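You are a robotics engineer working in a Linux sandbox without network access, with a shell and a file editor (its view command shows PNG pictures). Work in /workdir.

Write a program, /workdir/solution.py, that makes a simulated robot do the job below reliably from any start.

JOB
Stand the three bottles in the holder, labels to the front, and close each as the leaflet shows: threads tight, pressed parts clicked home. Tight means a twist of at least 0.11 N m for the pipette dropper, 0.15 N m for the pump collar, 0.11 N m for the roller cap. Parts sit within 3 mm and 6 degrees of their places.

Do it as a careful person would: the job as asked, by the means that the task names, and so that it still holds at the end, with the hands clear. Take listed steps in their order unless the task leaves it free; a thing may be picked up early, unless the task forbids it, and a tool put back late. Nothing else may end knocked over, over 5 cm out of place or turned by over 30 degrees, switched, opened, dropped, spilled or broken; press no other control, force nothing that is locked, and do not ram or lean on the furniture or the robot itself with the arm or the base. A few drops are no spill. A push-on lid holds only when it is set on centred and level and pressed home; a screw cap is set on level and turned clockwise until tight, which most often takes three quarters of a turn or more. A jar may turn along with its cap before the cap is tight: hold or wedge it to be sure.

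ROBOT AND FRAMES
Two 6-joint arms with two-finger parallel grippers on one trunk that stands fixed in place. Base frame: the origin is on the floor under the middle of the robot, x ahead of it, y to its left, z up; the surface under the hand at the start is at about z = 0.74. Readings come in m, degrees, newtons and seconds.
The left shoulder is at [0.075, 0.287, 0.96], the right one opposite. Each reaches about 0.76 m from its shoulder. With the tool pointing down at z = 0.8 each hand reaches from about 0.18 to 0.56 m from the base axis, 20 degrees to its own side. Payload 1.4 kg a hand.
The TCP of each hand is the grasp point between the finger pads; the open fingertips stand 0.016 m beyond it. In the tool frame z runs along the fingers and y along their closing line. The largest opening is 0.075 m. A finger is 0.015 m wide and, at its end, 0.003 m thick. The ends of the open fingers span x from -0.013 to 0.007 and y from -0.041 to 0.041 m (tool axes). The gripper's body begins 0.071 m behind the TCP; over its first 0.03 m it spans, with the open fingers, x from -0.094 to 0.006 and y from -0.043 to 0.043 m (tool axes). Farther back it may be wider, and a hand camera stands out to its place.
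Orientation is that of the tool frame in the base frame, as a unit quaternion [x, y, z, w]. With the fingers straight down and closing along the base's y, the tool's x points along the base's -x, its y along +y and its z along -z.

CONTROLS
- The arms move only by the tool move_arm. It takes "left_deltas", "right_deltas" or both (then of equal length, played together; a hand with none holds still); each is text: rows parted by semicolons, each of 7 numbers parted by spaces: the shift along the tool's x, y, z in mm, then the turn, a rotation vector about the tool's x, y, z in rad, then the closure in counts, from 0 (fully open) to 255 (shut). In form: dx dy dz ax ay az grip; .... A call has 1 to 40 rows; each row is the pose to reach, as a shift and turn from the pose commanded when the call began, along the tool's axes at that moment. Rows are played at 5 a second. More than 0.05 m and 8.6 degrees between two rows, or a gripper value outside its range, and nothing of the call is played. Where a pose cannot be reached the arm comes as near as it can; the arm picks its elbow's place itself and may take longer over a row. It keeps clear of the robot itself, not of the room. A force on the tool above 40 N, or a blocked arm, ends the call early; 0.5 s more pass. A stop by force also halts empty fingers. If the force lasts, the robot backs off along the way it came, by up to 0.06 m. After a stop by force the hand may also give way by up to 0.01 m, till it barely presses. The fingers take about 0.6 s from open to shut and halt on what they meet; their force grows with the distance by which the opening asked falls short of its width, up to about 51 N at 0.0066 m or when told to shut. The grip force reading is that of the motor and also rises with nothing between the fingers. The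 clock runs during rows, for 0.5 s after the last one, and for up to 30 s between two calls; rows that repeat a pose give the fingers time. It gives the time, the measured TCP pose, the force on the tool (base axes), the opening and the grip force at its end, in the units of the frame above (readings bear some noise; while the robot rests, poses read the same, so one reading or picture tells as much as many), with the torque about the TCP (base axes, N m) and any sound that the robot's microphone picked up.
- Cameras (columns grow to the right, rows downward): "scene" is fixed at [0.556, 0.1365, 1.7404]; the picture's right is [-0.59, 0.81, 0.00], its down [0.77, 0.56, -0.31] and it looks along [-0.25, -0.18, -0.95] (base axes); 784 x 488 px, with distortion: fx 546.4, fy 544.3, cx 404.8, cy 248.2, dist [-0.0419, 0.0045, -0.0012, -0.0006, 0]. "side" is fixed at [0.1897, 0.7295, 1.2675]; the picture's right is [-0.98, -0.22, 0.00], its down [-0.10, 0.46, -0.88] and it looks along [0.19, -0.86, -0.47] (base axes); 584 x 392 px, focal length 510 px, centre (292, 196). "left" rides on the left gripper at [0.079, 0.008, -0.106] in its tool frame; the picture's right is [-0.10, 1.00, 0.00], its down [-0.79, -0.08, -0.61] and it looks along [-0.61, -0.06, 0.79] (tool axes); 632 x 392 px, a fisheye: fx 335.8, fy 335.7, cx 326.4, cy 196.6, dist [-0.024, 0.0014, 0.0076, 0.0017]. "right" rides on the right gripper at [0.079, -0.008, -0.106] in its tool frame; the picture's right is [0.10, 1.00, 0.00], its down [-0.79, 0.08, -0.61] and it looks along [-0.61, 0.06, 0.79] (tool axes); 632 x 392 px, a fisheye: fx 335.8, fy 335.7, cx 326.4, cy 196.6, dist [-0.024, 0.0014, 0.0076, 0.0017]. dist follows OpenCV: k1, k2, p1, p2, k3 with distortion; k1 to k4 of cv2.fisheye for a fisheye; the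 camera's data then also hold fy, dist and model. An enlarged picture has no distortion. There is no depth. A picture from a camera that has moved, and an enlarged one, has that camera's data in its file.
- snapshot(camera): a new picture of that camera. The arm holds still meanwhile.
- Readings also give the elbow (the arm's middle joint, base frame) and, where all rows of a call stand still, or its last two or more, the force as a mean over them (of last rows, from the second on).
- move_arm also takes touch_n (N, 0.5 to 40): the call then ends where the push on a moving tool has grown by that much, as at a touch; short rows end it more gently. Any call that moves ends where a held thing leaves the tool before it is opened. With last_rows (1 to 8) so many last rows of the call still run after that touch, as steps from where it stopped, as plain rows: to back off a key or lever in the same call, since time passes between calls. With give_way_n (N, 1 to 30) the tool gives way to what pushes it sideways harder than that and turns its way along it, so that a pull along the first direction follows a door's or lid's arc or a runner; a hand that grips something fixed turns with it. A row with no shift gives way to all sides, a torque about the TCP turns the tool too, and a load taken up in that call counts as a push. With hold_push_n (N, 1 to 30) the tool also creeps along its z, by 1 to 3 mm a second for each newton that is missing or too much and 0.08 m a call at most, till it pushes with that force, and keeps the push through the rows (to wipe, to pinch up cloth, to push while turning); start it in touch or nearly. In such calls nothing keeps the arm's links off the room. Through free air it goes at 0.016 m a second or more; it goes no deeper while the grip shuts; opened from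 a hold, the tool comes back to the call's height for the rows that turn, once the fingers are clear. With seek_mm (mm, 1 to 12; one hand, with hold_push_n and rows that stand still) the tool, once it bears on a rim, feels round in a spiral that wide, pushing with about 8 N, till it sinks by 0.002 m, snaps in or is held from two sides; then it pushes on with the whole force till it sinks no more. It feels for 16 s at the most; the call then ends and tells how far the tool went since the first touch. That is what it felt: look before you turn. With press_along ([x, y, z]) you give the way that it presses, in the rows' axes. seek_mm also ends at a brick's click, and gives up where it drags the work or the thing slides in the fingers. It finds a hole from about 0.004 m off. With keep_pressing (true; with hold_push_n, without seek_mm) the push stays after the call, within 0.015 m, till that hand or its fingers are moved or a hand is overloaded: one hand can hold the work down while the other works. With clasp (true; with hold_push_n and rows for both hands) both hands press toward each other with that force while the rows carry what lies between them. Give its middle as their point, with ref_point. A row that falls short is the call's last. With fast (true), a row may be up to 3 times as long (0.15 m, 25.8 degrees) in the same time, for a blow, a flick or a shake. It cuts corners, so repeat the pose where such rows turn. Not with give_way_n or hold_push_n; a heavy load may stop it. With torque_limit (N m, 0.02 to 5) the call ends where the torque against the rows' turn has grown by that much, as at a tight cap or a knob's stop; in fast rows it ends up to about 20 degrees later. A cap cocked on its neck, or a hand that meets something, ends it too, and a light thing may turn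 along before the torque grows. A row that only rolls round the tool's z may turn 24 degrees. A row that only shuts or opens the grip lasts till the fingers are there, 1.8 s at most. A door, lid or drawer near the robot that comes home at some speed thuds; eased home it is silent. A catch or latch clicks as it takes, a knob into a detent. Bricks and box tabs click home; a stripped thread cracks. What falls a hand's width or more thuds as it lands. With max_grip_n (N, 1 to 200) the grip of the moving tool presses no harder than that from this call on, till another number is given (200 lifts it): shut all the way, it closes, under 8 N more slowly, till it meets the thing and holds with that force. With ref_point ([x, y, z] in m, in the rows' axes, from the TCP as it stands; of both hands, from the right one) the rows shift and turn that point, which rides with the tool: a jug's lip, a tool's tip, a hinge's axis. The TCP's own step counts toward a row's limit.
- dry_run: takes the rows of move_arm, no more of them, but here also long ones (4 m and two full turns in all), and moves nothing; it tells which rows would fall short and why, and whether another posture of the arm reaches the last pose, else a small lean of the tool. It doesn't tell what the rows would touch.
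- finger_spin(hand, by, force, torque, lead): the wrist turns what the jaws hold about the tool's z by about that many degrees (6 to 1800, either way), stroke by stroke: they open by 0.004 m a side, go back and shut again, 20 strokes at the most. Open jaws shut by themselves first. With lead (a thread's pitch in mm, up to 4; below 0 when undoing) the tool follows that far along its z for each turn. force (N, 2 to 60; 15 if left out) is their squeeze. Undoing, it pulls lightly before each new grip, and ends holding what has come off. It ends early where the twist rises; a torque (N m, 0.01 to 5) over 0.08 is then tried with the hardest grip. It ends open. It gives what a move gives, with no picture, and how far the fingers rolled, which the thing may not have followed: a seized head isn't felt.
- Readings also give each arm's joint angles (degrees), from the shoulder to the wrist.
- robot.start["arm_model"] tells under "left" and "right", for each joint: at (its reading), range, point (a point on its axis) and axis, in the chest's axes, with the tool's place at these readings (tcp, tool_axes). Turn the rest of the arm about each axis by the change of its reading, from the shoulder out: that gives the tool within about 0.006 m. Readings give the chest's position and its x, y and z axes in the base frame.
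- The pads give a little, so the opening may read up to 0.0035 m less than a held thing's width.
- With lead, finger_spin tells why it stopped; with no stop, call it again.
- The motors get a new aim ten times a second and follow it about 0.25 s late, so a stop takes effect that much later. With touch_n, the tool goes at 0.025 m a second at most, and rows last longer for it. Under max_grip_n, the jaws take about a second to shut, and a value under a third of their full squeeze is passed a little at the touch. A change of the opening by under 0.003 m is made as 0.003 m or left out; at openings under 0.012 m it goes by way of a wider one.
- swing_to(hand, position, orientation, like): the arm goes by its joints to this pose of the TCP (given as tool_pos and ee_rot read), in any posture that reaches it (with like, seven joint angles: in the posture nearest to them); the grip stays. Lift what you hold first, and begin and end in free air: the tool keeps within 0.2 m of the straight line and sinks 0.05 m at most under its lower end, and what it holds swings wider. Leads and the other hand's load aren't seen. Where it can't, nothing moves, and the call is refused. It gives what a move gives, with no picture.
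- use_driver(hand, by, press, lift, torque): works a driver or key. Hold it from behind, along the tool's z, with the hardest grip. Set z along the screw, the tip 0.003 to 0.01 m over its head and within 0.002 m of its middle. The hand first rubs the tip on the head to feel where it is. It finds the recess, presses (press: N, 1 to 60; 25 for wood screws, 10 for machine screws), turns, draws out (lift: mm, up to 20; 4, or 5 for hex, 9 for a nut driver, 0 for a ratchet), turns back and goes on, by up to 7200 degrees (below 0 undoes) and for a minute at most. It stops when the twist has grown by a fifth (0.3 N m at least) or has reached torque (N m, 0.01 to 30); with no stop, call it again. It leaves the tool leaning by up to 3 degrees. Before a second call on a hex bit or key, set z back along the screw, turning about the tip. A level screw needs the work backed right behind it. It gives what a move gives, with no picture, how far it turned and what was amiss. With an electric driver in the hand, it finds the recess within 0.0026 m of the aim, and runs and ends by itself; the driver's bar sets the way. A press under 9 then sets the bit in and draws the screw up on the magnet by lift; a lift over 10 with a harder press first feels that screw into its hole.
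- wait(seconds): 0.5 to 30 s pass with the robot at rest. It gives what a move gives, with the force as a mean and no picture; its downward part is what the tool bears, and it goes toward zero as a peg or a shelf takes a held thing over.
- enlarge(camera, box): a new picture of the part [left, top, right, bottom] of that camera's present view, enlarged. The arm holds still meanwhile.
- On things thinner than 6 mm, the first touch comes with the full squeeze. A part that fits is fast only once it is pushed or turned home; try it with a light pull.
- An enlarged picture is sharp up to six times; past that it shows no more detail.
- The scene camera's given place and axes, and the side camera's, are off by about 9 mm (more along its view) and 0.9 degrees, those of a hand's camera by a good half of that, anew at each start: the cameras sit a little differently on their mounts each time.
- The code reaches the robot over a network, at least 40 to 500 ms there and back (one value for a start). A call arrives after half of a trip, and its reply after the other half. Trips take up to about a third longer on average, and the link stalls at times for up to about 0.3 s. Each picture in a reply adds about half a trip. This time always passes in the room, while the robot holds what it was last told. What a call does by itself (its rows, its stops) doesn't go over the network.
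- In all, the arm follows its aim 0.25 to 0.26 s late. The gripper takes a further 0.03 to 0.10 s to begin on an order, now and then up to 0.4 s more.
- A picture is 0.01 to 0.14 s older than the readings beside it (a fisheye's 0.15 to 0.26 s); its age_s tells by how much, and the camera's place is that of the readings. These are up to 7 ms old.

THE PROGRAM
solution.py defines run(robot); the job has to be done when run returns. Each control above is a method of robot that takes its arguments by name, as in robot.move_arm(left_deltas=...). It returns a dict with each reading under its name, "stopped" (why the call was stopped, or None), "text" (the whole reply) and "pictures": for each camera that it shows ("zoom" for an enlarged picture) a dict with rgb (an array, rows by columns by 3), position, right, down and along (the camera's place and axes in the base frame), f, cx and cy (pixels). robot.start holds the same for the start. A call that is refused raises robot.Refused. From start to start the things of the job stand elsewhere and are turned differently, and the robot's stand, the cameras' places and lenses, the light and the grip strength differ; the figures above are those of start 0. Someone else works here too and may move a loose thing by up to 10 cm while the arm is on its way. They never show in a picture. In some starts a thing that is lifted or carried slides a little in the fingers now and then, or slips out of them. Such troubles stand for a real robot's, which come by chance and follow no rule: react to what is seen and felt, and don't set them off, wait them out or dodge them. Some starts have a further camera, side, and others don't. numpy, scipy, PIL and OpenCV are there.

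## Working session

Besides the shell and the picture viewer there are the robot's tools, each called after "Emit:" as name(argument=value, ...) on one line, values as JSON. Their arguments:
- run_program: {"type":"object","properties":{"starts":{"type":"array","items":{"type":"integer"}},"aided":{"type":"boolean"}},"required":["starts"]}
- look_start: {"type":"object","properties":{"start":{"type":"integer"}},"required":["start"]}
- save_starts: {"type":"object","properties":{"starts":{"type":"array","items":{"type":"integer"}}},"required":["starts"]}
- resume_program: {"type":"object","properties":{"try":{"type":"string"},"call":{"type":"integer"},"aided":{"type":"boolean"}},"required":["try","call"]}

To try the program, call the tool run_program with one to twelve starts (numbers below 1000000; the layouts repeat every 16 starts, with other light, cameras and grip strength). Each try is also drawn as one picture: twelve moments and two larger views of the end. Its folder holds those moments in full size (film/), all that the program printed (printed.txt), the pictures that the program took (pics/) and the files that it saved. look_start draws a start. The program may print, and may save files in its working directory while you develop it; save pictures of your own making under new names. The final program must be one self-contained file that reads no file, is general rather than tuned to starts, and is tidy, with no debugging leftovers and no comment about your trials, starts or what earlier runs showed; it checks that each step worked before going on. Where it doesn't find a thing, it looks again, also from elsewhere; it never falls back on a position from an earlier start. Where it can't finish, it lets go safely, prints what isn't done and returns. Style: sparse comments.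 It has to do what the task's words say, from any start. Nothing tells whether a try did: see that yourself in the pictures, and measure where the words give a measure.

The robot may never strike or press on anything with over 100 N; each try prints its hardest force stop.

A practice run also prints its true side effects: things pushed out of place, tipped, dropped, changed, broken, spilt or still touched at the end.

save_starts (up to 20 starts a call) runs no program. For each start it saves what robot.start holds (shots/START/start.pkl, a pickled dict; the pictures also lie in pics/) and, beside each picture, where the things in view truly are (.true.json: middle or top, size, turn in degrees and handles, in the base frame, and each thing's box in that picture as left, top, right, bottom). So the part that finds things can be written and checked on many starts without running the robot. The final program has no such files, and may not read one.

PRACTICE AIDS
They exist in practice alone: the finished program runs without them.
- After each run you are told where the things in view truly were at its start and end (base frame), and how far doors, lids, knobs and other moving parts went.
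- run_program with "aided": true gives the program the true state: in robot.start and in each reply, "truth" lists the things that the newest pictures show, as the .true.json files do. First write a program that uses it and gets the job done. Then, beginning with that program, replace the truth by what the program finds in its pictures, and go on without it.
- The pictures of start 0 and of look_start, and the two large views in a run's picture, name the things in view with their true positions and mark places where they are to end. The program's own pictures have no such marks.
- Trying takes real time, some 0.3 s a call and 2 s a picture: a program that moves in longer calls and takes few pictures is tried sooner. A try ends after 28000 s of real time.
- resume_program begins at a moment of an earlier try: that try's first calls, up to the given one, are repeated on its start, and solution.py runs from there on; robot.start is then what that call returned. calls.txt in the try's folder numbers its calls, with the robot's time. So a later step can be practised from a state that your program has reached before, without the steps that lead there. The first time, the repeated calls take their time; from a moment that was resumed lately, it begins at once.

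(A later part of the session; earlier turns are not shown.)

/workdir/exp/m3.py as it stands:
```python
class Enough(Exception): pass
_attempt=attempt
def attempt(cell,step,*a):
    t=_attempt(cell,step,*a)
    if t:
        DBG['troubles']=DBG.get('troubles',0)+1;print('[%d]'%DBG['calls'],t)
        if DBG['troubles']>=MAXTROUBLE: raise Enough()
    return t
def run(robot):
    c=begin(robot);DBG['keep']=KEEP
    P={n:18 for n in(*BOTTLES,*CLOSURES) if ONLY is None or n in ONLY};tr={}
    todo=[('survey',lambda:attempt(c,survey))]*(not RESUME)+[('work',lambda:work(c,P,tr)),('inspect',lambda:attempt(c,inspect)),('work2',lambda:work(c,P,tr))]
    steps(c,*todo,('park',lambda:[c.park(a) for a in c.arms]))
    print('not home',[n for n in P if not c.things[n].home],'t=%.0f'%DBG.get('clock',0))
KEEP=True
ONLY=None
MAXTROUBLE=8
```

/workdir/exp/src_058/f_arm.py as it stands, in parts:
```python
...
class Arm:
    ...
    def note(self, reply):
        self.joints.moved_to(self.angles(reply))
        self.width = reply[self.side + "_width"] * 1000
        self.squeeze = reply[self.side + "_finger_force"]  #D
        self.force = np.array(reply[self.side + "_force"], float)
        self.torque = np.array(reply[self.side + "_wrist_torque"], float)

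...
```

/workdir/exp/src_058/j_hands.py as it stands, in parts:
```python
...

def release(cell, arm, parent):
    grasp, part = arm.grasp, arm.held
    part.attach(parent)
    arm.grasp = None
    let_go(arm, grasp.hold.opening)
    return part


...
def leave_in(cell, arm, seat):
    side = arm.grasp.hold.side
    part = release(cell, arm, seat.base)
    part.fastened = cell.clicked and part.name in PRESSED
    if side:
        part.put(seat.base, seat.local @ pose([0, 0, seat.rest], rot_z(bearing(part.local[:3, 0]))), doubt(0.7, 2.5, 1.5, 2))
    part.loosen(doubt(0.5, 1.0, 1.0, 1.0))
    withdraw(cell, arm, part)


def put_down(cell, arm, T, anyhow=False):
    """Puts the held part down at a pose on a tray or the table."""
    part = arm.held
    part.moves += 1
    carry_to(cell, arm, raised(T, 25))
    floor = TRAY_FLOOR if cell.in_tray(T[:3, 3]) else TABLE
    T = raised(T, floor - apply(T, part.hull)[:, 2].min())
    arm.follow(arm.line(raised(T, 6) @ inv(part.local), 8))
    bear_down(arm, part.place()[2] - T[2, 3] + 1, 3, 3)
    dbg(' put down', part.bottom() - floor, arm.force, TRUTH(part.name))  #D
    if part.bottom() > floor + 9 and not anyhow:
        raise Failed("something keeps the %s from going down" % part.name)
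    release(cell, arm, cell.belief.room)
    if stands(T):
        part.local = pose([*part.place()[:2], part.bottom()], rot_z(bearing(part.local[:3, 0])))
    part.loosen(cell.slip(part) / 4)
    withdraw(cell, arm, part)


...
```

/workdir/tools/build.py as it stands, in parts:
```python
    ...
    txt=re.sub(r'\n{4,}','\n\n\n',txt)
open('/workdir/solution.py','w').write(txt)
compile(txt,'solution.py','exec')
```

```bash
cd /workdir && python3 - <<'E'
import sys; sys.path.insert(0,'/workdir')
from tools.ed import *
sub('src/f_arm.py','self.force = np.array(reply[self.side + "_force"], float)','self.force = np.array(reply[self.side + "_force"], float)  #D')
sub('src/j_hands.py','def release(cell, arm, parent):','def release(arm, parent):')
sub('src/j_hands.py','release(cell, arm, seat.base)','release(arm, seat.base)')
sub('src/j_hands.py','release(cell, arm, cell.belief.room)','release(arm, cell.belief.room)')
E
grep -n "release" src/*.py exp/m3.py; python3 tools/build.py final src/*.py && cp solution.py exp/final_058.py && rm -rf exp/src_058 && cp -r src exp/src_058 && python3 /tmp/chk.py; grep -n "getattr\|\.force" solution.py
```

```text
src/j_hands.py:302:def release(arm, parent):
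src/j_hands.py:324:    part = release(arm, seat.base)
src/j_hands.py:344:    release(arm, cell.belief.room)
unused top ['run']
undefined []
attr never read []
unused arg edges eye
131
1408:            reply = getattr(self.robot, name)(**arguments)
```

Emit:
run_program(starts=[1016,1017,1018,1019,1020,1021,1022,1023,1024,1025,1026,1027])

```text
start 1016: the program ran to its end; ended at 960 s after 482 calls; force stops 0; side effects: none; picture: runs/058_start1016/film.png
truly, at the start (base frame, m): capping holder middle [0.392, 0.003, 0.758], turned -97.0 degrees; dropper show bottle middle [0.485, 0.188, 0.781], turned -105.0 degrees; spray show bottle middle [0.438, 0.287, 0.781], turned -105.0 degrees; roller show bottle middle [0.511, 0.268, 0.781], turned -105.0 degrees; spray pump middle [0.481, -0.295, 0.789], turned -91.0 degrees; neck wiper middle [0.415, -0.208, 0.75], turned -91.0 degrees; pipette dropper middle [0.483, -0.184, 0.764], turned 162.0 degrees; pump collar middle [0.414, -0.308, 0.751], turned -91.0 degrees; spray button middle [0.342, -0.257, 0.751], turned -91.0 degrees; spray cover middle [0.373, 0.304, 0.767], turned -105.0 degrees; roller ball middle [0.415, -0.258, 0.755], turned -91.0 degrees; roller cap middle [0.373, 0.217, 0.759], turned -105.0 degrees; show bottle tray middle [0.432, 0.245, 0.745], turned -105.0 degrees; closure tray middle [0.41, -0.258, 0.774], turned -91.0 degrees
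truly, at the end (base frame, m): capping holder middle [0.392, 0.003, 0.758], turned -97.0 degrees; dropper show bottle middle [0.403, 0.066, 0.791], turned -99.0 degrees; spray show bottle middle [0.395, 0.003, 0.791], turned -97.0 degrees; roller show bottle middle [0.388, -0.061, 0.791], turned -99.0 degrees; spray pump middle [0.395, 0.003, 0.809], turned -55.0 degrees; neck wiper middle [0.403, 0.066, 0.827], turned -59.0 degrees; pipette dropper middle [0.403, 0.066, 0.815], turned -72.0 degrees; pump collar middle [0.395, 0.003, 0.827], turned -76.0 degrees; spray button middle [0.395, 0.003, 0.85], turned -57.0 degrees; spray cover middle [0.395, 0.003, 0.84], turned -143.0 degrees; roller ball middle [0.388, -0.061, 0.831], turned -51.0 degrees; roller cap middle [0.388, -0.061, 0.832], turned -144.0 degrees

start 1017: the program ran to its end; ended at 937 s after 515 calls; force stops 0; side effects: none; picture: runs/058_start1017/film.png
truly, at the start (base frame, m): capping holder middle [0.469, -0.193, 0.758], turned 124.0 degrees; dropper show bottle middle [0.517, 0.06, 0.781], turned -88.0 degrees; spray show bottle middle [0.444, 0.142, 0.781], turned -88.0 degrees; roller show bottle middle [0.519, 0.144, 0.781], turned -88.0 degrees; spray pump middle [0.486, -0.453, 0.789], turned -93.0 degrees; neck wiper middle [0.423, -0.363, 0.75], turned -93.0 degrees; pipette dropper middle [0.358, -0.434, 0.756], turned -3.0 degrees; pump collar middle [0.418, -0.463, 0.751], turned -93.0 degrees; spray button middle [0.348, -0.409, 0.751], turned -93.0 degrees; spray cover middle [0.377, 0.139, 0.767], turned -88.0 degrees; roller ball middle [0.421, -0.413, 0.755], turned -93.0 degrees; roller cap middle [0.402, 0.056, 0.759], turned -88.0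 degrees; closure tray middle [0.416, -0.413, 0.774], turned -93.0 degrees; face cloth middle [0.596, 0.316, 0.758], its own corners [[0.694, 0.404, 0.756], [0.505, 0.405, 0.747], [0.496, 0.253, 0.747], [0.694, 0.226, 0.751]], 39% lying open; face cloth tray middle [0.595, 0.315, 0.76], turned -90.0 degrees; show bottle leaflet middle [0.689, -0.291, 0.873], turned -90.0 degrees
truly, at the end (base frame, m): capping holder middle [0.469, -0.193, 0.758], turned 124.0 degrees; dropper show bottle middle [0.502, -0.249, 0.791], turned 121.0 degrees; spray show bottle middle [0.466, -0.195, 0.791], turned 123.0 degrees; roller show bottle middle [0.43, -0.142, 0.791], turned 122.0 degrees; spray pump middle [0.466, -0.195, 0.809], turned -72.0 degrees; neck wiper middle [0.502, -0.249, 0.827], turned -91.0 degrees; pipette dropper middle [0.502, -0.249, 0.815], turned 12.0 degrees; pump collar middle [0.466, -0.195, 0.827], turned -77.0 degrees; spray button middle [0.466, -0.195, 0.85], turned -59.0 degrees; spray cover middle [0.466, -0.195, 0.84], turned -136.0 degrees; roller ball middle [0.43, -0.142, 0.831], turned -73.0 degrees; roller cap middle [0.43, -0.142, 0.832], turned -106.0 degrees

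start 1018: the program ran to its end; ended at 1234 s after 669 calls; force stops 2, the hardest at 41 N; side effects: none; picture: runs/058_start1018/film.png
truly, at the start (base frame, m): capping holder middle [0.478, -0.116, 0.758], turned -64.0 degrees; dropper show bottle middle [0.557, 0.09, 0.781], turned -100.0 degrees; spray show bottle middle [0.503, 0.184, 0.781], turned -100.0 degrees; roller show bottle middle [0.577, 0.172, 0.781], turned -100.0 degrees; spray pump middle [0.545, -0.405, 0.789], turned -88.0 degrees; neck wiper middle [0.475, -0.322, 0.75], turned -88.0 degrees; pipette dropper middle [0.414, -0.499, 0.753], turned -96.0 degrees; pump collar middle [0.479, -0.422, 0.751], turned -88.0 degrees; spray button middle [0.404, -0.375, 0.751], turned -88.0 degrees; spray cover middle [0.437, 0.196, 0.767], turned -100.0 degrees; roller ball middle [0.477, -0.372, 0.755], turned -88.0 degrees; roller cap middle [0.444, 0.109, 0.759], turned -100.0 degrees; closure tray middle [0.472, -0.372, 0.774], turned -88.0 degrees; face cloth middle [0.646, 0.366, 0.758], its own corners [[0.744, 0.454, 0.756], [0.555, 0.455, 0.747], [0.546, 0.303, 0.747], [0.744, 0.276, 0.751]], 39% lying open; show bottle tray middle [0.501, 0.142, 0.745], turned -100.0 degrees; face cloth tray middle [0.645, 0.365, 0.76], turned -90.0 degrees
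truly, at the end (base frame, m): capping holder middle [0.478, -0.116, 0.758], turned -64.0 degrees; dropper show bottle middle [0.454, -0.057, 0.791], turned -67.0 degrees; spray show bottle middle [0.481, -0.114, 0.791], turned -64.0 degrees; roller show bottle middle [0.51, -0.172, 0.791], turned -67.0 degrees; spray pump middle [0.481, -0.114, 0.809], turned -54.0 degrees; neck wiper middle [0.454, -0.057, 0.827], turned -94.0 degrees; pipette dropper middle [0.454, -0.057, 0.815], turned -39.0 degrees; pump collar middle [0.481, -0.114, 0.827], turned -58.0 degrees; spray button middle [0.481, -0.114, 0.85], turned -50.0 degrees; spray cover middle [0.481, -0.114, 0.84], turned -125.0 degrees; roller ball middle [0.51, -0.172, 0.831], turned -65.0 degrees; roller cap middle [0.51, -0.172, 0.832], turned -137.0 degrees

start 1019: the program ran to its end; ended at 1165 s after 639 calls; force stops 0; side effects: none; picture: runs/058_start1019/film.png
truly, at the start (base frame, m): capping holder middle [0.586, -0.122, 0.758], turned -85.0 degrees; dropper show bottle middle [0.584, 0.105, 0.781], turned -88.0 degrees; spray show bottle middle [0.511, 0.187, 0.781], turned -88.0 degrees; roller show bottle middle [0.586, 0.189, 0.781], turned -88.0 degrees; spray pump middle [0.603, -0.382, 0.789], turned -81.0 degrees; neck wiper middle [0.523, -0.307, 0.75], turned -81.0 degrees; pipette dropper middle [0.461, -0.321, 0.757], turned 155.0 degrees; pump collar middle [0.539, -0.406, 0.751], turned -81.0 degrees; spray button middle [0.459, -0.368, 0.751], turned -81.0 degrees; spray cover middle [0.444, 0.184, 0.767], turned -88.0 degrees; roller ball middle [0.531, -0.357, 0.755], turned -81.0 degrees; roller cap middle [0.469, 0.101, 0.759], turned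 -88.0 degrees; closure tray middle [0.526, -0.357, 0.774], turned -81.0 degrees; show bottle tray middle [0.518, 0.145, 0.745], turned -88.0 degrees
truly, at the end (base frame, m): capping holder middle [0.586, -0.122, 0.758], turned -85.0 degrees; dropper show bottle middle [0.584, -0.058, 0.791], turned -87.0 degrees; spray show bottle middle [0.589, -0.122, 0.791], turned -85.0 degrees; roller show bottle middle [0.596, -0.186, 0.791], turned -86.0 degrees; spray pump middle [0.589, -0.122, 0.809], turned -77.0 degrees; neck wiper middle [0.584, -0.058, 0.827], turned -58.0 degrees; pipette dropper middle [0.584, -0.058, 0.815], turned 68.0 degrees; pump collar middle [0.589, -0.122, 0.827], turned -77.0 degrees; spray button middle [0.589, -0.122, 0.85], turned -57.0 degrees; spray cover middle [0.589, -0.122, 0.84], turned -115.0 degrees; roller ball middle [0.596, -0.186, 0.831], turned -48.0 degrees; roller cap middle [0.596, -0.186, 0.832], turned -114.0 degrees

start 1020: the program ran to its end; ended at 1124 s after 570 calls; force stops 0; side effects: none; picture: runs/058_start1020/film.png
truly, at the start (base frame, m): capping holder middle [0.499, 0.06, 0.758], turned -11.0 degrees; dropper show bottle middle [0.604, 0.236, 0.781], turned -88.0 degrees; spray show bottle middle [0.53, 0.317, 0.781], turned -88.0 degrees; roller show bottle middle [0.605, 0.32, 0.781], turned -88.0 degrees; spray pump middle [0.582, -0.255, 0.789], turned -100.0 degrees; neck wiper middle [0.531, -0.158, 0.75], turned -100.0 degrees; pipette dropper middle [0.524, -0.269, 0.761], turned 15.0 degrees; pump collar middle [0.513, -0.257, 0.751], turned -100.0 degrees; spray button middle [0.45, -0.195, 0.751], turned -100.0 degrees; spray cover middle [0.463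, 0.314, 0.767], turned -88.0 degrees; roller ball middle [0.522, -0.208, 0.755], turned -100.0 degrees; roller cap middle [0.489, 0.231, 0.759], turned -88.0 degrees; closure tray middle [0.517, -0.207, 0.774], turned -100.0 degrees
truly, at the end (base frame, m): capping holder middle [0.499, 0.06, 0.758], turned -11.0 degrees; dropper show bottle middle [0.437, 0.076, 0.791], turned -14.0 degrees; spray show bottle middle [0.499, 0.063, 0.791], turned -11.0 degrees; roller show bottle middle [0.562, 0.051, 0.791], turned -13.0 degrees; spray pump middle [0.499, 0.063, 0.809], turned -89.0 degrees; neck wiper middle [0.437, 0.076, 0.827], turned -56.0 degrees; pipette dropper middle [0.437, 0.076, 0.815], turned 177.0 degrees; pump collar middle [0.499, 0.063, 0.827], turned -70.0 degrees; spray button middle [0.499, 0.063, 0.85], turned -73.0 degrees; spray cover middle [0.499, 0.063, 0.84], turned -121.0 degrees; roller ball middle [0.562, 0.051, 0.831], turned -56.0 degrees; roller cap middle [0.562, 0.051, 0.832], turned -113.0 degrees

start 1021: the program ran to its end; ended at 881 s after 468 calls; force stops 0; side effects: none; picture: runs/058_start1021/film.png
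truly, at the start (base frame, m): capping holder middle [0.417, -0.061, 0.758], turned -34.0 degrees; dropper show bottle middle [0.506, 0.154, 0.781], turned -90.0 degrees; spray show bottle middle [0.437, 0.238, 0.781], turned -90.0 degrees; roller show bottle middle [0.512, 0.238, 0.781], turned -90.0 degrees; spray pump middle [0.494, -0.302, 0.789], turned -86.0 degrees; neck wiper middle [0.421, -0.221, 0.75], turned -86.0 degrees; pipette dropper middle [0.345, -0.335, 0.756], turned -32.0 degrees; pump collar middle [0.428, -0.321, 0.751], turned -86.0 degrees; spray button middle [0.352, -0.276, 0.751], turned -86.0 degrees; spray cover middle [0.37, 0.239, 0.767], turned -90.0 degrees; roller ball middle [0.424, -0.271, 0.755], turned -86.0 degrees; roller cap middle [0.391, 0.154, 0.759], turned -90.0 degrees; show bottle tray middle [0.441, 0.196, 0.745], turned -90.0 degrees; closure tray middle [0.419, -0.272, 0.774], turned -86.0 degrees; face cloth middle [0.596, 0.466, 0.758], its own corners [[0.694, 0.554, 0.756], [0.505, 0.555, 0.747], [0.496, 0.403, 0.747], [0.694, 0.376, 0.751]], 39% lying open; face cloth tray middle [0.595, 0.465, 0.76], turned -90.0 degrees
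truly, at the end (base frame, m): capping holder middle [0.417, -0.061, 0.758], turned -34.0 degrees; dropper show bottle middle [0.366, -0.022, 0.791], turned -36.0 degrees; spray show bottle middle [0.419, -0.057, 0.791], turned -34.0 degrees; roller show bottle middle [0.473, -0.094, 0.791], turned -36.0 degrees; spray pump middle [0.419, -0.057, 0.809], turned -56.0 degrees; neck wiper middle [0.366, -0.022, 0.827], turned -54.0 degrees; pipette dropper middle [0.366, -0.022, 0.815], turned 28.0 degrees; pump collar middle [0.419, -0.057, 0.827], turned -64.0 degrees; spray button middle [0.419, -0.057, 0.85], turned -50.0 degrees; spray cover middle [0.419, -0.057, 0.84], turned -126.0 degrees; roller ball middle [0.473, -0.094, 0.831], turned -42.0 degrees; roller cap middle [0.473, -0.094, 0.832], turned -117.0 degrees

start 1022: the program ran to its end; ended at 1134 s after 556 calls; force stops 0; side effects: none; picture: runs/058_start1022/film.png
truly, at the start (base frame, m): capping holder middle [0.522, -0.071, 0.758], turned 150.0 degrees; dropper show bottle middle [0.582, 0.172, 0.781], turned -78.0 degrees; spray show bottle middle [0.496, 0.239, 0.781], turned -78.0 degrees; roller show bottle middle [0.569, 0.255, 0.781], turned -78.0 degrees; spray pump middle [0.542, -0.306, 0.789], turned -90.0 degrees; neck wiper middle [0.475, -0.22, 0.75], turned -90.0 degrees; pipette dropper middle [0.484, -0.446, 0.753], turned 116.0 degrees; pump collar middle [0.475, -0.32, 0.751], turned -90.0 degrees; spray button middle [0.402, -0.27, 0.751], turned -90.0 degrees; spray cover middle [0.43, 0.224, 0.767], turned -78.0 degrees; roller ball middle [0.475, -0.27, 0.755], turned -90.0 degrees; roller cap middle [0.47, 0.147, 0.759], turned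 -78.0 degrees; closure tray middle [0.47, -0.27, 0.774], turned -90.0 degrees
truly, at the end (base frame, m): capping holder middle [0.522, -0.071, 0.758], turned 150.0 degrees; dropper show bottle middle [0.576, -0.106, 0.791], turned 148.0 degrees; spray show bottle middle [0.52, -0.074, 0.791], turned 149.0 degrees; roller show bottle middle [0.465, -0.043, 0.791], turned 148.0 degrees; spray pump middle [0.52, -0.074, 0.809], turned -70.0 degrees; neck wiper middle [0.576, -0.106, 0.827], turned -85.0 degrees; pipette dropper middle [0.576, -0.106, 0.815], turned -157.0 degrees; pump collar middle [0.52, -0.074, 0.827], turned -50.0 degrees; spray button middle [0.52, -0.074, 0.85], turned -70.0 degrees; spray cover middle [0.52, -0.074, 0.84], turned -110.0 degrees; roller ball middle [0.465, -0.043, 0.831], turned -53.0 degrees; roller cap middle [0.465, -0.043, 0.832], turned -100.0 degrees

start 1023: the program ran to its end; ended at 1392 s after 711 calls; force stops 0; side effects: none; picture: runs/058_start1023/film.png
truly, at the start (base frame, m): capping holder middle [0.513, 0.033, 0.758], turned -66.0 degrees; dropper show bottle middle [0.577, 0.238, 0.781], turned -96.0 degrees; spray show bottle middle [0.515, 0.328, 0.781], turned -96.0 degrees; roller show bottle middle [0.59, 0.321, 0.781], turned -96.0 degrees; spray pump middle [0.538, -0.257, 0.789], turned -90.0 degrees; neck wiper middle [0.476, -0.166, 0.751], turned -71.0 degrees; pipette dropper middle [0.481, -0.142, 0.761], turned 31.0 degrees; pump collar middle [0.471, -0.271, 0.751], turned -90.0 degrees; spray button middle [0.398, -0.22, 0.751], turned -90.0 degrees; spray cover middle [0.448, 0.335, 0.767], turned -96.0 degrees; roller ball middle [0.471, -0.221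, 0.755], turned -90.0 degrees; roller cap middle [0.462, 0.249, 0.759], turned -96.0 degrees; closure tray middle [0.466, -0.221, 0.774], turned -90.0 degrees; show bottle tray middle [0.516, 0.286, 0.745], turned -96.0 degrees
truly, at the end (base frame, m): capping holder middle [0.513, 0.033, 0.758], turned -66.0 degrees; dropper show bottle middle [0.491, 0.093, 0.791], turned -69.0 degrees; spray show bottle middle [0.517, 0.035, 0.791], turned -67.0 degrees; roller show bottle middle [0.542, -0.024, 0.791], turned -68.0 degrees; spray pump middle [0.516, 0.035, 0.809], turned -83.0 degrees; neck wiper middle [0.491, 0.093, 0.827], turned -155.0 degrees; pipette dropper middle [0.491, 0.093, 0.815], turned 4.0 degrees; pump collar middle [0.517, 0.035, 0.827], turned -74.0 degrees; spray button middle [0.516, 0.035, 0.85], turned -70.0 degrees; spray cover middle [0.517, 0.035, 0.84], turned -126.0 degrees; roller ball middle [0.542, -0.024, 0.831], turned -60.0 degrees; roller cap middle [0.542, -0.024, 0.832], turned -125.0 degrees

start 1024: the program ran to its end; ended at 833 s after 467 calls; force stops 0; side effects: none; picture: runs/058_start1024/film.png
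truly, at the start (base frame, m): capping holder middle [0.39, -0.1, 0.758], turned -134.0 degrees; dropper show bottle middle [0.471, 0.17, 0.781], turned -86.0 degrees; spray show bottle middle [0.395, 0.249, 0.781], turned -86.0 degrees; roller show bottle middle [0.47, 0.254, 0.781], turned -86.0 degrees; spray pump middle [0.442, -0.356, 0.789], turned -90.0 degrees; neck wiper middle [0.375, -0.271, 0.75], turned -91.0 degrees; pipette dropper middle [0.362, -0.264, 0.756], turned -162.0 degrees; pump collar middle [0.375, -0.37, 0.751], turned -90.0 degrees; spray button middle [0.302, -0.32, 0.751], turned -90.0 degrees; spray cover middle [0.328, 0.244, 0.767], turned -86.0 degrees; roller ball middle [0.375, -0.32, 0.755], turned -90.0 degrees; roller cap middle [0.356, 0.162, 0.759], turned -86.0 degrees; show bottle tray middle [0.403, 0.207, 0.745], turned -86.0 degrees; closure tray middle [0.37, -0.32, 0.774], turned -90.0 degrees; show bottle leaflet middle [0.673, -0.16, 0.873], turned -98.0 degrees
truly, at the end (base frame, m): capping holder middle [0.39, -0.1, 0.758], turned -134.0 degrees; dropper show bottle middle [0.437, -0.056, 0.791], turned -136.0 degrees; spray show bottle middle [0.393, -0.102, 0.791], turned -134.0 degrees; roller show bottle middle [0.349, -0.149, 0.791], turned -136.0 degrees; spray pump middle [0.393, -0.102, 0.809], turned -68.0 degrees; neck wiper middle [0.437, -0.056, 0.827], turned -47.0 degrees; pipette dropper middle [0.437, -0.056, 0.815], turned 121.0 degrees; pump collar middle [0.393, -0.102, 0.827], turned -64.0 degrees; spray button middle [0.393, -0.102, 0.85], turned -13.0 degrees; spray cover middle [0.393, -0.102, 0.84], turned -101.0 degrees; roller ball middle [0.349, -0.149, 0.831], turned -57.0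 degrees; roller cap middle [0.349, -0.149, 0.832], turned -122.0 degrees

start 1025: the program ran to its end; ended at 947 s after 485 calls; force stops 0; side effects: none; picture: runs/058_start1025/film.png
truly, at the start (base frame, m): capping holder middle [0.476, -0.091, 0.758], turned 113.0 degrees; dropper show bottle middle [0.489, 0.099, 0.781], turned -116.0 degrees; spray show bottle middle [0.463, 0.206, 0.781], turned -116.0 degrees; roller show bottle middle [0.53, 0.173, 0.781], turned -116.0 degrees; spray pump middle [0.492, -0.356, 0.789], turned -90.0 degrees; neck wiper middle [0.425, -0.27, 0.75], turned -90.0 degrees; pipette dropper middle [0.39, -0.47, 0.752], turned 108.0 degrees; pump collar middle [0.425, -0.37, 0.751], turned -90.0 degrees; spray button middle [0.352, -0.32, 0.751], turned -90.0 degrees; spray cover middle [0.403, 0.235, 0.767], turned -116.0 degrees; roller ball middle [0.425, -0.32, 0.755], turned -90.0 degrees; roller cap middle [0.386, 0.15, 0.759], turned -116.0 degrees; show bottle tray middle [0.449, 0.166, 0.745], turned -116.0 degrees; closure tray middle [0.42, -0.32, 0.774], turned -90.0 degrees
truly, at the end (base frame, m): capping holder middle [0.476, -0.091, 0.758], turned 113.0 degrees; dropper show bottle middle [0.497, -0.151, 0.791], turned 110.0 degrees; spray show bottle middle [0.472, -0.092, 0.791], turned 113.0 degrees; roller show bottle middle [0.448, -0.033, 0.791], turned 110.0 degrees; spray pump middle [0.472, -0.092, 0.809], turned -39.0 degrees; neck wiper middle [0.497, -0.151, 0.827], turned -79.0 degrees; pipette dropper middle [0.497, -0.151, 0.815], turned 25.0 degrees; pump collar middle [0.472, -0.092, 0.827], turned -86.0 degrees; spray button middle [0.472, -0.092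, 0.85], turned -43.0 degrees; spray cover middle [0.472, -0.092, 0.84], turned -152.0 degrees; roller ball middle [0.448, -0.033, 0.831], turned -61.0 degrees; roller cap middle [0.448, -0.033, 0.832], turned -136.0 degrees

start 1026: the program ran to its end; ended at 888 s after 497 calls; force stops 0; side effects: none; picture: runs/058_start1026/film.png
truly, at the start (base frame, m): capping holder middle [0.391, -0.19, 0.758], turned -172.0 degrees; dropper show bottle middle [0.533, 0.057, 0.781], turned -86.0 degrees; spray show bottle middle [0.457, 0.136, 0.781], turned -86.0 degrees; roller show bottle middle [0.532, 0.141, 0.781], turned -86.0 degrees; spray pump middle [0.483, -0.41, 0.789], turned -92.0 degrees; neck wiper middle [0.419, -0.322, 0.75], turned -92.0 degrees; pipette dropper middle [0.32, -0.43, 0.757], turned 35.0 degrees; pump collar middle [0.416, -0.422, 0.751], turned -92.0 degrees; spray button middle [0.344, -0.37, 0.751], turned -92.0 degrees; spray cover middle [0.391, 0.131, 0.767], turned -86.0 degrees; roller ball middle [0.417, -0.372, 0.755], turned -92.0 degrees; roller cap middle [0.418, 0.049, 0.759], turned -86.0 degrees; closure tray middle [0.412, -0.372, 0.774], turned -92.0 degrees; face cloth middle [0.596, 0.366, 0.758], its own corners [[0.694, 0.454, 0.756], [0.505, 0.455, 0.747], [0.496, 0.303, 0.747], [0.694, 0.276, 0.751]], 39% lying open; face cloth tray middle [0.595, 0.365, 0.76], turned -90.0 degrees; show bottle tray middle [0.465, 0.094, 0.745], turned -86.0 degrees
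truly, at the end (base frame, m): capping holder middle [0.391, -0.19, 0.758], turned -172.0 degrees; dropper show bottle middle [0.455, -0.186, 0.791], turned -175.0 degrees; spray show bottle middle [0.391, -0.194, 0.791], turned -172.0 degrees; roller show bottle middle [0.328, -0.203, 0.791], turned -174.0 degrees; spray pump middle [0.391, -0.194, 0.809], turned -72.0 degrees; neck wiper middle [0.455, -0.186, 0.827], turned -76.0 degrees; pipette dropper middle [0.455, -0.186, 0.815], turned 26.0 degrees; pump collar middle [0.391, -0.194, 0.827], turned -92.0 degrees; spray button middle [0.391, -0.194, 0.85], turned -53.0 degrees; spray cover middle [0.391, -0.194, 0.84], turned -120.0 degrees; roller ball middle [0.328, -0.203, 0.831], turned -56.0 degrees; roller cap middle [0.328, -0.203, 0.832], turned -111.0 degrees

start 1027: the program ran to its end; ended at 972 s after 496 calls; force stops 0; side effects: none; picture: runs/058_start1027/film.png
truly, at the start (base frame, m): capping holder middle [0.493, -0.075, 0.758], turned -154.0 degrees; dropper show bottle middle [0.609, 0.079, 0.781], turned -88.0 degrees; spray show bottle middle [0.536, 0.16, 0.781], turned -88.0 degrees; roller show bottle middle [0.611, 0.163, 0.781], turned -88.0 degrees; spray pump middle [0.605, -0.407, 0.789], turned -88.0 degrees; neck wiper middle [0.535, -0.323, 0.75], turned -88.0 degrees; pipette dropper middle [0.605, -0.28, 0.754], turned 151.0 degrees; pump collar middle [0.538, -0.423, 0.751], turned -88.0 degrees; spray button middle [0.464, -0.375, 0.751], turned -88.0 degrees; spray cover middle [0.469, 0.158, 0.767], turned -88.0 degrees; roller ball middle [0.537, -0.373, 0.755], turned -88.0 degrees; roller cap middle [0.494, 0.075, 0.759],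 turned -88.0 degrees; closure tray middle [0.532, -0.373, 0.774], turned -88.0 degrees
truly, at the end (base frame, m): capping holder middle [0.493, -0.075, 0.758], turned -154.0 degrees; dropper show bottle middle [0.553, -0.05, 0.791], turned -156.0 degrees; spray show bottle middle [0.495, -0.079, 0.791], turned -154.0 degrees; roller show bottle middle [0.438, -0.107, 0.791], turned -156.0 degrees; spray pump middle [0.495, -0.079, 0.809], turned -41.0 degrees; neck wiper middle [0.553, -0.05, 0.827], turned -41.0 degrees; pipette dropper middle [0.553, -0.05, 0.815], turned -87.0 degrees; pump collar middle [0.495, -0.079, 0.827], turned -59.0 degrees; spray button middle [0.495, -0.079, 0.85], turned -42.0 degrees; spray cover middle [0.495, -0.079, 0.84], turned -114.0 degrees; roller ball middle [0.438, -0.107, 0.831], turned -55.0 degrees; roller cap middle [0.438, -0.107, 0.832], turned -109.0 degrees
```

```bash
cd /workdir && cmp solution.py exp/final_058.py && echo same; for s in $(seq 1016 1027); do echo "$s: $(cat runs/058_start$s/printed.txt | head -3)"; done; ls runs/058_start1018; grep -n -i "force\|thud\|crack\|left the tool" runs/058_start1018/calls.txt | head -20; head -5 runs/058_start1018/calls.txt | cut -c1-300
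```

```text
same
1016: 
1017: 
1018: 
1019: 
1020: 
1021: 
1022: 
1023: 
1024: 
1025: 
1026: 
1027: 
calls.txt
film
film.png
pics
printed.txt
solution.py
1 0.8 s swing_to
2 4.5 s move_arm
3 4.6 s enlarge
4 5.6 s swing_to
5 9.5 s move_arm
```

View /workdir/runs/058_start1018/film.png

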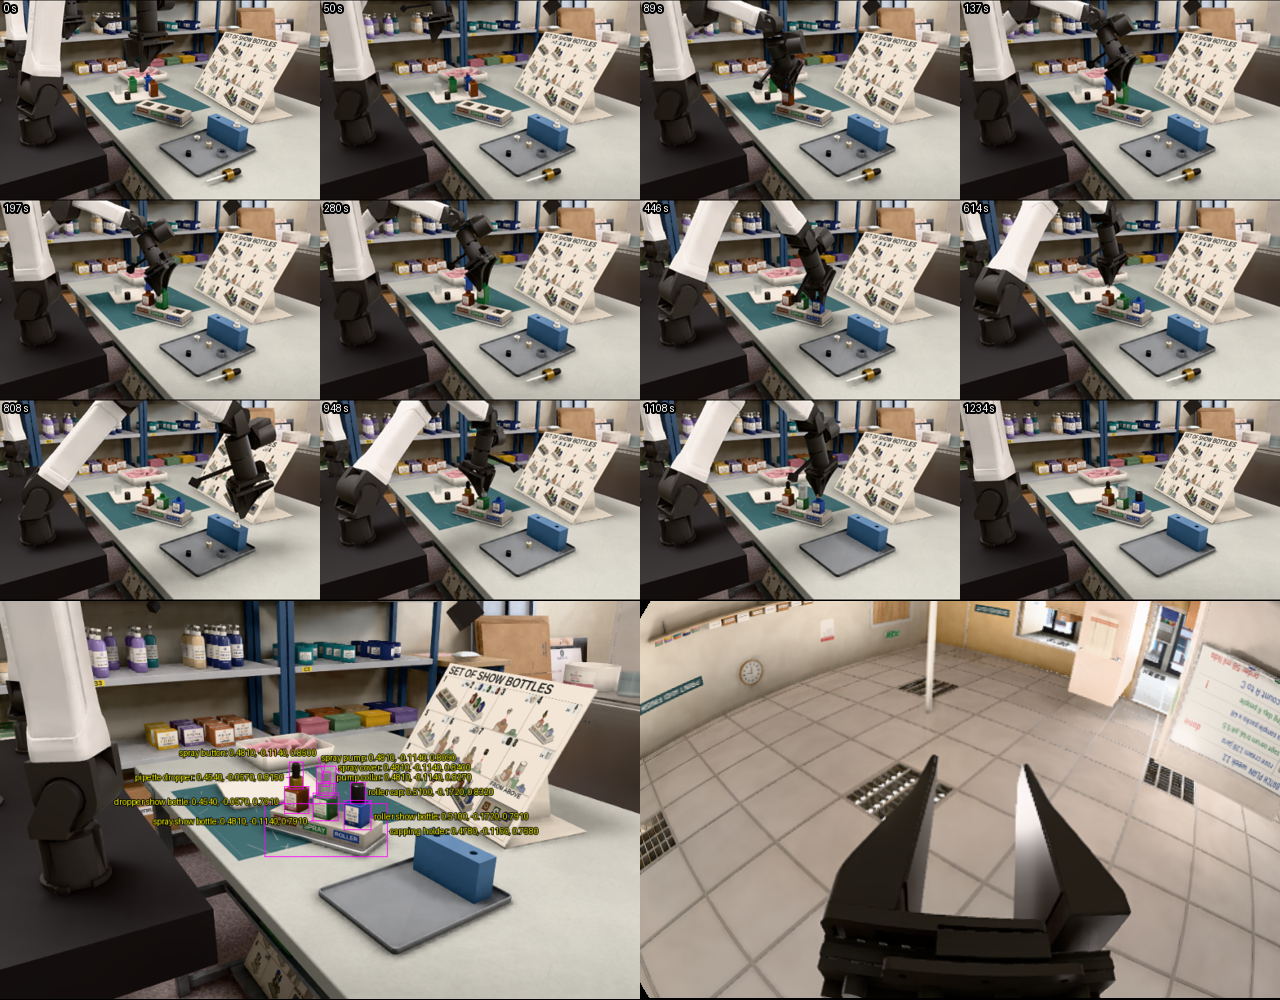

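```bash
cd /workdir && awk '$2>120 && $2<470' runs/058_start1018/calls.txt | awk '{printf "%s:%s:%s ", $1,$2,substr($4,1,5)} END{print ""}' | fold -w 200; cat tools/sheet.py | head -30; ls runs/058_start1018/pics | wc -l
```

```text
62:123.5:move_ 63:123.6:enlar 64:128.8:move_ 65:128.9:enlar 66:130.9:move_ 67:132.2:move_ 68:132.3:enlar 69:136.8:move_ 70:136.9:enlar 71:137.2:enlar 72:139.1:move_ 73:142.9:move_ 74:143.1:enlar 75:14
8.0:move_ 76:148.1:enlar 77:152.6:move_ 78:152.7:enlar 79:157.0:move_ 80:157.1:enlar 81:159.5:move_ 82:162.8:move_ 83:162.9:enlar 84:165.3:move_ 85:169.1:move_ 86:169.2:enlar 87:173.5:move_ 88:173.6:e
nlar 89:176.1:move_ 90:179.3:move_ 91:179.4:enlar 92:181.7:move_ 93:185.5:move_ 94:185.6:enlar 95:189.9:move_ 96:190.0:enlar 97:194.3:move_ 98:194.4:enlar 99:196.8:move_ 100:200.1:move_ 101:200.2:enla
r 102:202.5:move_ 103:206.3:move_ 104:206.4:enlar 105:210.7:move_ 106:210.8:enlar 107:213.3:move_ 108:216.5:move_ 109:216.6:enlar 110:218.7:move_ 111:222.5:move_ 112:222.6:enlar 113:226.9:move_ 114:22
7.0:enlar 115:231.3:move_ 116:231.4:enlar 117:233.8:move_ 118:237.0:move_ 119:237.2:enlar 120:239.4:move_ 121:243.3:move_ 122:243.4:enlar 123:247.7:move_ 124:247.8:enlar 125:252.1:move_ 126:252.2:enla
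r 127:254.6:move_ 128:257.8:move_ 129:257.9:enlar 130:260.2:move_ 131:261.6:move_ 132:265.5:move_ 133:265.6:enlar 134:267.3:move_ 135:271.2:move_ 136:271.3:enlar 137:275.6:move_ 138:275.7:enlar 139:28
0.0:move_ 140:280.1:enlar 141:282.8:move_ 142:286.0:move_ 143:286.1:enlar 144:288.4:move_ 145:292.2:move_ 146:292.4:enlar 147:296.6:move_ 148:296.8:enlar 149:301.0:move_ 150:301.1:enlar 151:303.7:move
_ 152:303.8:enlar 153:306.1:wait 154:306.9:swing 155:308.3:move_ 156:310.0:move_ 157:310.1:enlar 158:312.2:move_ 159:313.4:move_ 160:314.2:swing 161:315.5:move_ 162:321.3:move_ 163:325.7:move_ 164:325
.8:enlar 165:328.2:move_ 166:333.3:move_ 167:333.4:enlar 168:335.6:move_ 169:337.1:move_ 170:337.2:enlar 171:339.9:move_ 172:340.0:enlar 173:340.3:enlar 174:341.9:move_ 175:345.8:move_ 176:345.9:enlar
 177:350.0:move_ 178:350.1:enlar 179:354.2:move_ 180:354.3:enlar 181:356.9:move_ 182:357.0:enlar 183:358.9:move_ 184:360.1:move_ 185:361.6:move_ 186:363.2:move_ 187:363.3:enlar 188:365.3:move_ 189:365
.4:enlar 190:372.7:move_ 191:377.2:move_ 192:377.3:enlar 193:379.3:move_ 194:384.3:move_ 195:384.4:enlar 196:386.6:move_ 197:387.9:move_ 198:387.9:enlar 199:392.1:move_ 200:392.2:enlar 201:393.9:move_
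 202:395.5:move_ 203:396.9:move_ 204:398.7:move_ 205:398.8:enlar 206:404.1:move_ 207:409.7:move_ 208:409.8:enlar 209:412.0:move_ 210:417.0:move_ 211:417.1:enlar 212:422.3:move_ 213:422.4:enlar 214:424
.5:move_ 215:425.7:move_ 216:425.8:enlar 217:430.4:move_ 218:430.5:enlar 219:430.7:enlar 220:432.6:move_ 221:436.4:move_ 222:436.5:enlar 223:440.8:move_ 224:440.9:enlar 225:443.5:move_ 226:443.6:enlar
 227:445.5:move_ 228:446.6:move_ 229:449.8:move_ 230:451.2:move_ 231:452.8:move_ 232:452.9:enlar 233:455.5:move_ 234:455.6:enlar 235:459.1:move_ 236:459.2:enlar 237:460.6:move_ 238:465.6:move_ 239:465
.8:enlar 
import sys,glob,cv2,numpy as np
# sheet.py RUN.START call_from call_to [step] [size] : pictures that a final build took
r,s=sys.argv[1].split('.');d='/workdir/runs/%03d_start%s'%(int(r),s)
calls=[l.split() for l in open(d+'/calls.txt')]
E=[(int(c[0]),c[1]) for c in calls if c[-1]=='enlarge']
F=sorted([f for f in glob.glob(d+'/pics/*.png') if not f.split('/')[-1].startswith('000_')],key=lambda f:int(f.split('/')[-1].split('_')[0]))
a,b=int(sys.argv[2]),int(sys.argv[3]);step=int(sys.argv[4]) if len(sys.argv)>4 else 1;n=int(sys.argv[5]) if len(sys.argv)>5 else 260
sel=[(c,t,f) for (c,t),f in zip(E,F) if a<=c<=b][::step]
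ims=[]
for c,t,f in sel:
    im=cv2.imread(f);k=n/max(im.shape[:2]);im=cv2.resize(im,None,fx=k,fy=k,interpolation=cv2.INTER_AREA);o=np.zeros((n,n,3),np.uint8);o[:im.shape[0],:im.shape[1]]=im[:n,:n]
    cv2.putText(o,'%d %ss'%(c,t.split('.')[0]),(3,14),0,0.45,(0,255,255),1);ims.append(o)
w=1560//n
while len(ims)%w: ims.append(np.zeros((n,n,3),np.uint8))
cv2.imwrite('/workdir/v/a.jpg',np.vstack([np.hstack(ims[i:i+w]) for i in range(0,len(ims),w)]));print(len(E),len(F),len(sel))
468
```

```bash
cd /workdir && python3 tools/sheet.py 1018.0 0 0 2>/dev/null; python3 tools/sheet.py 58.1018 62 184 2 260
```

```text
230 230 24
```

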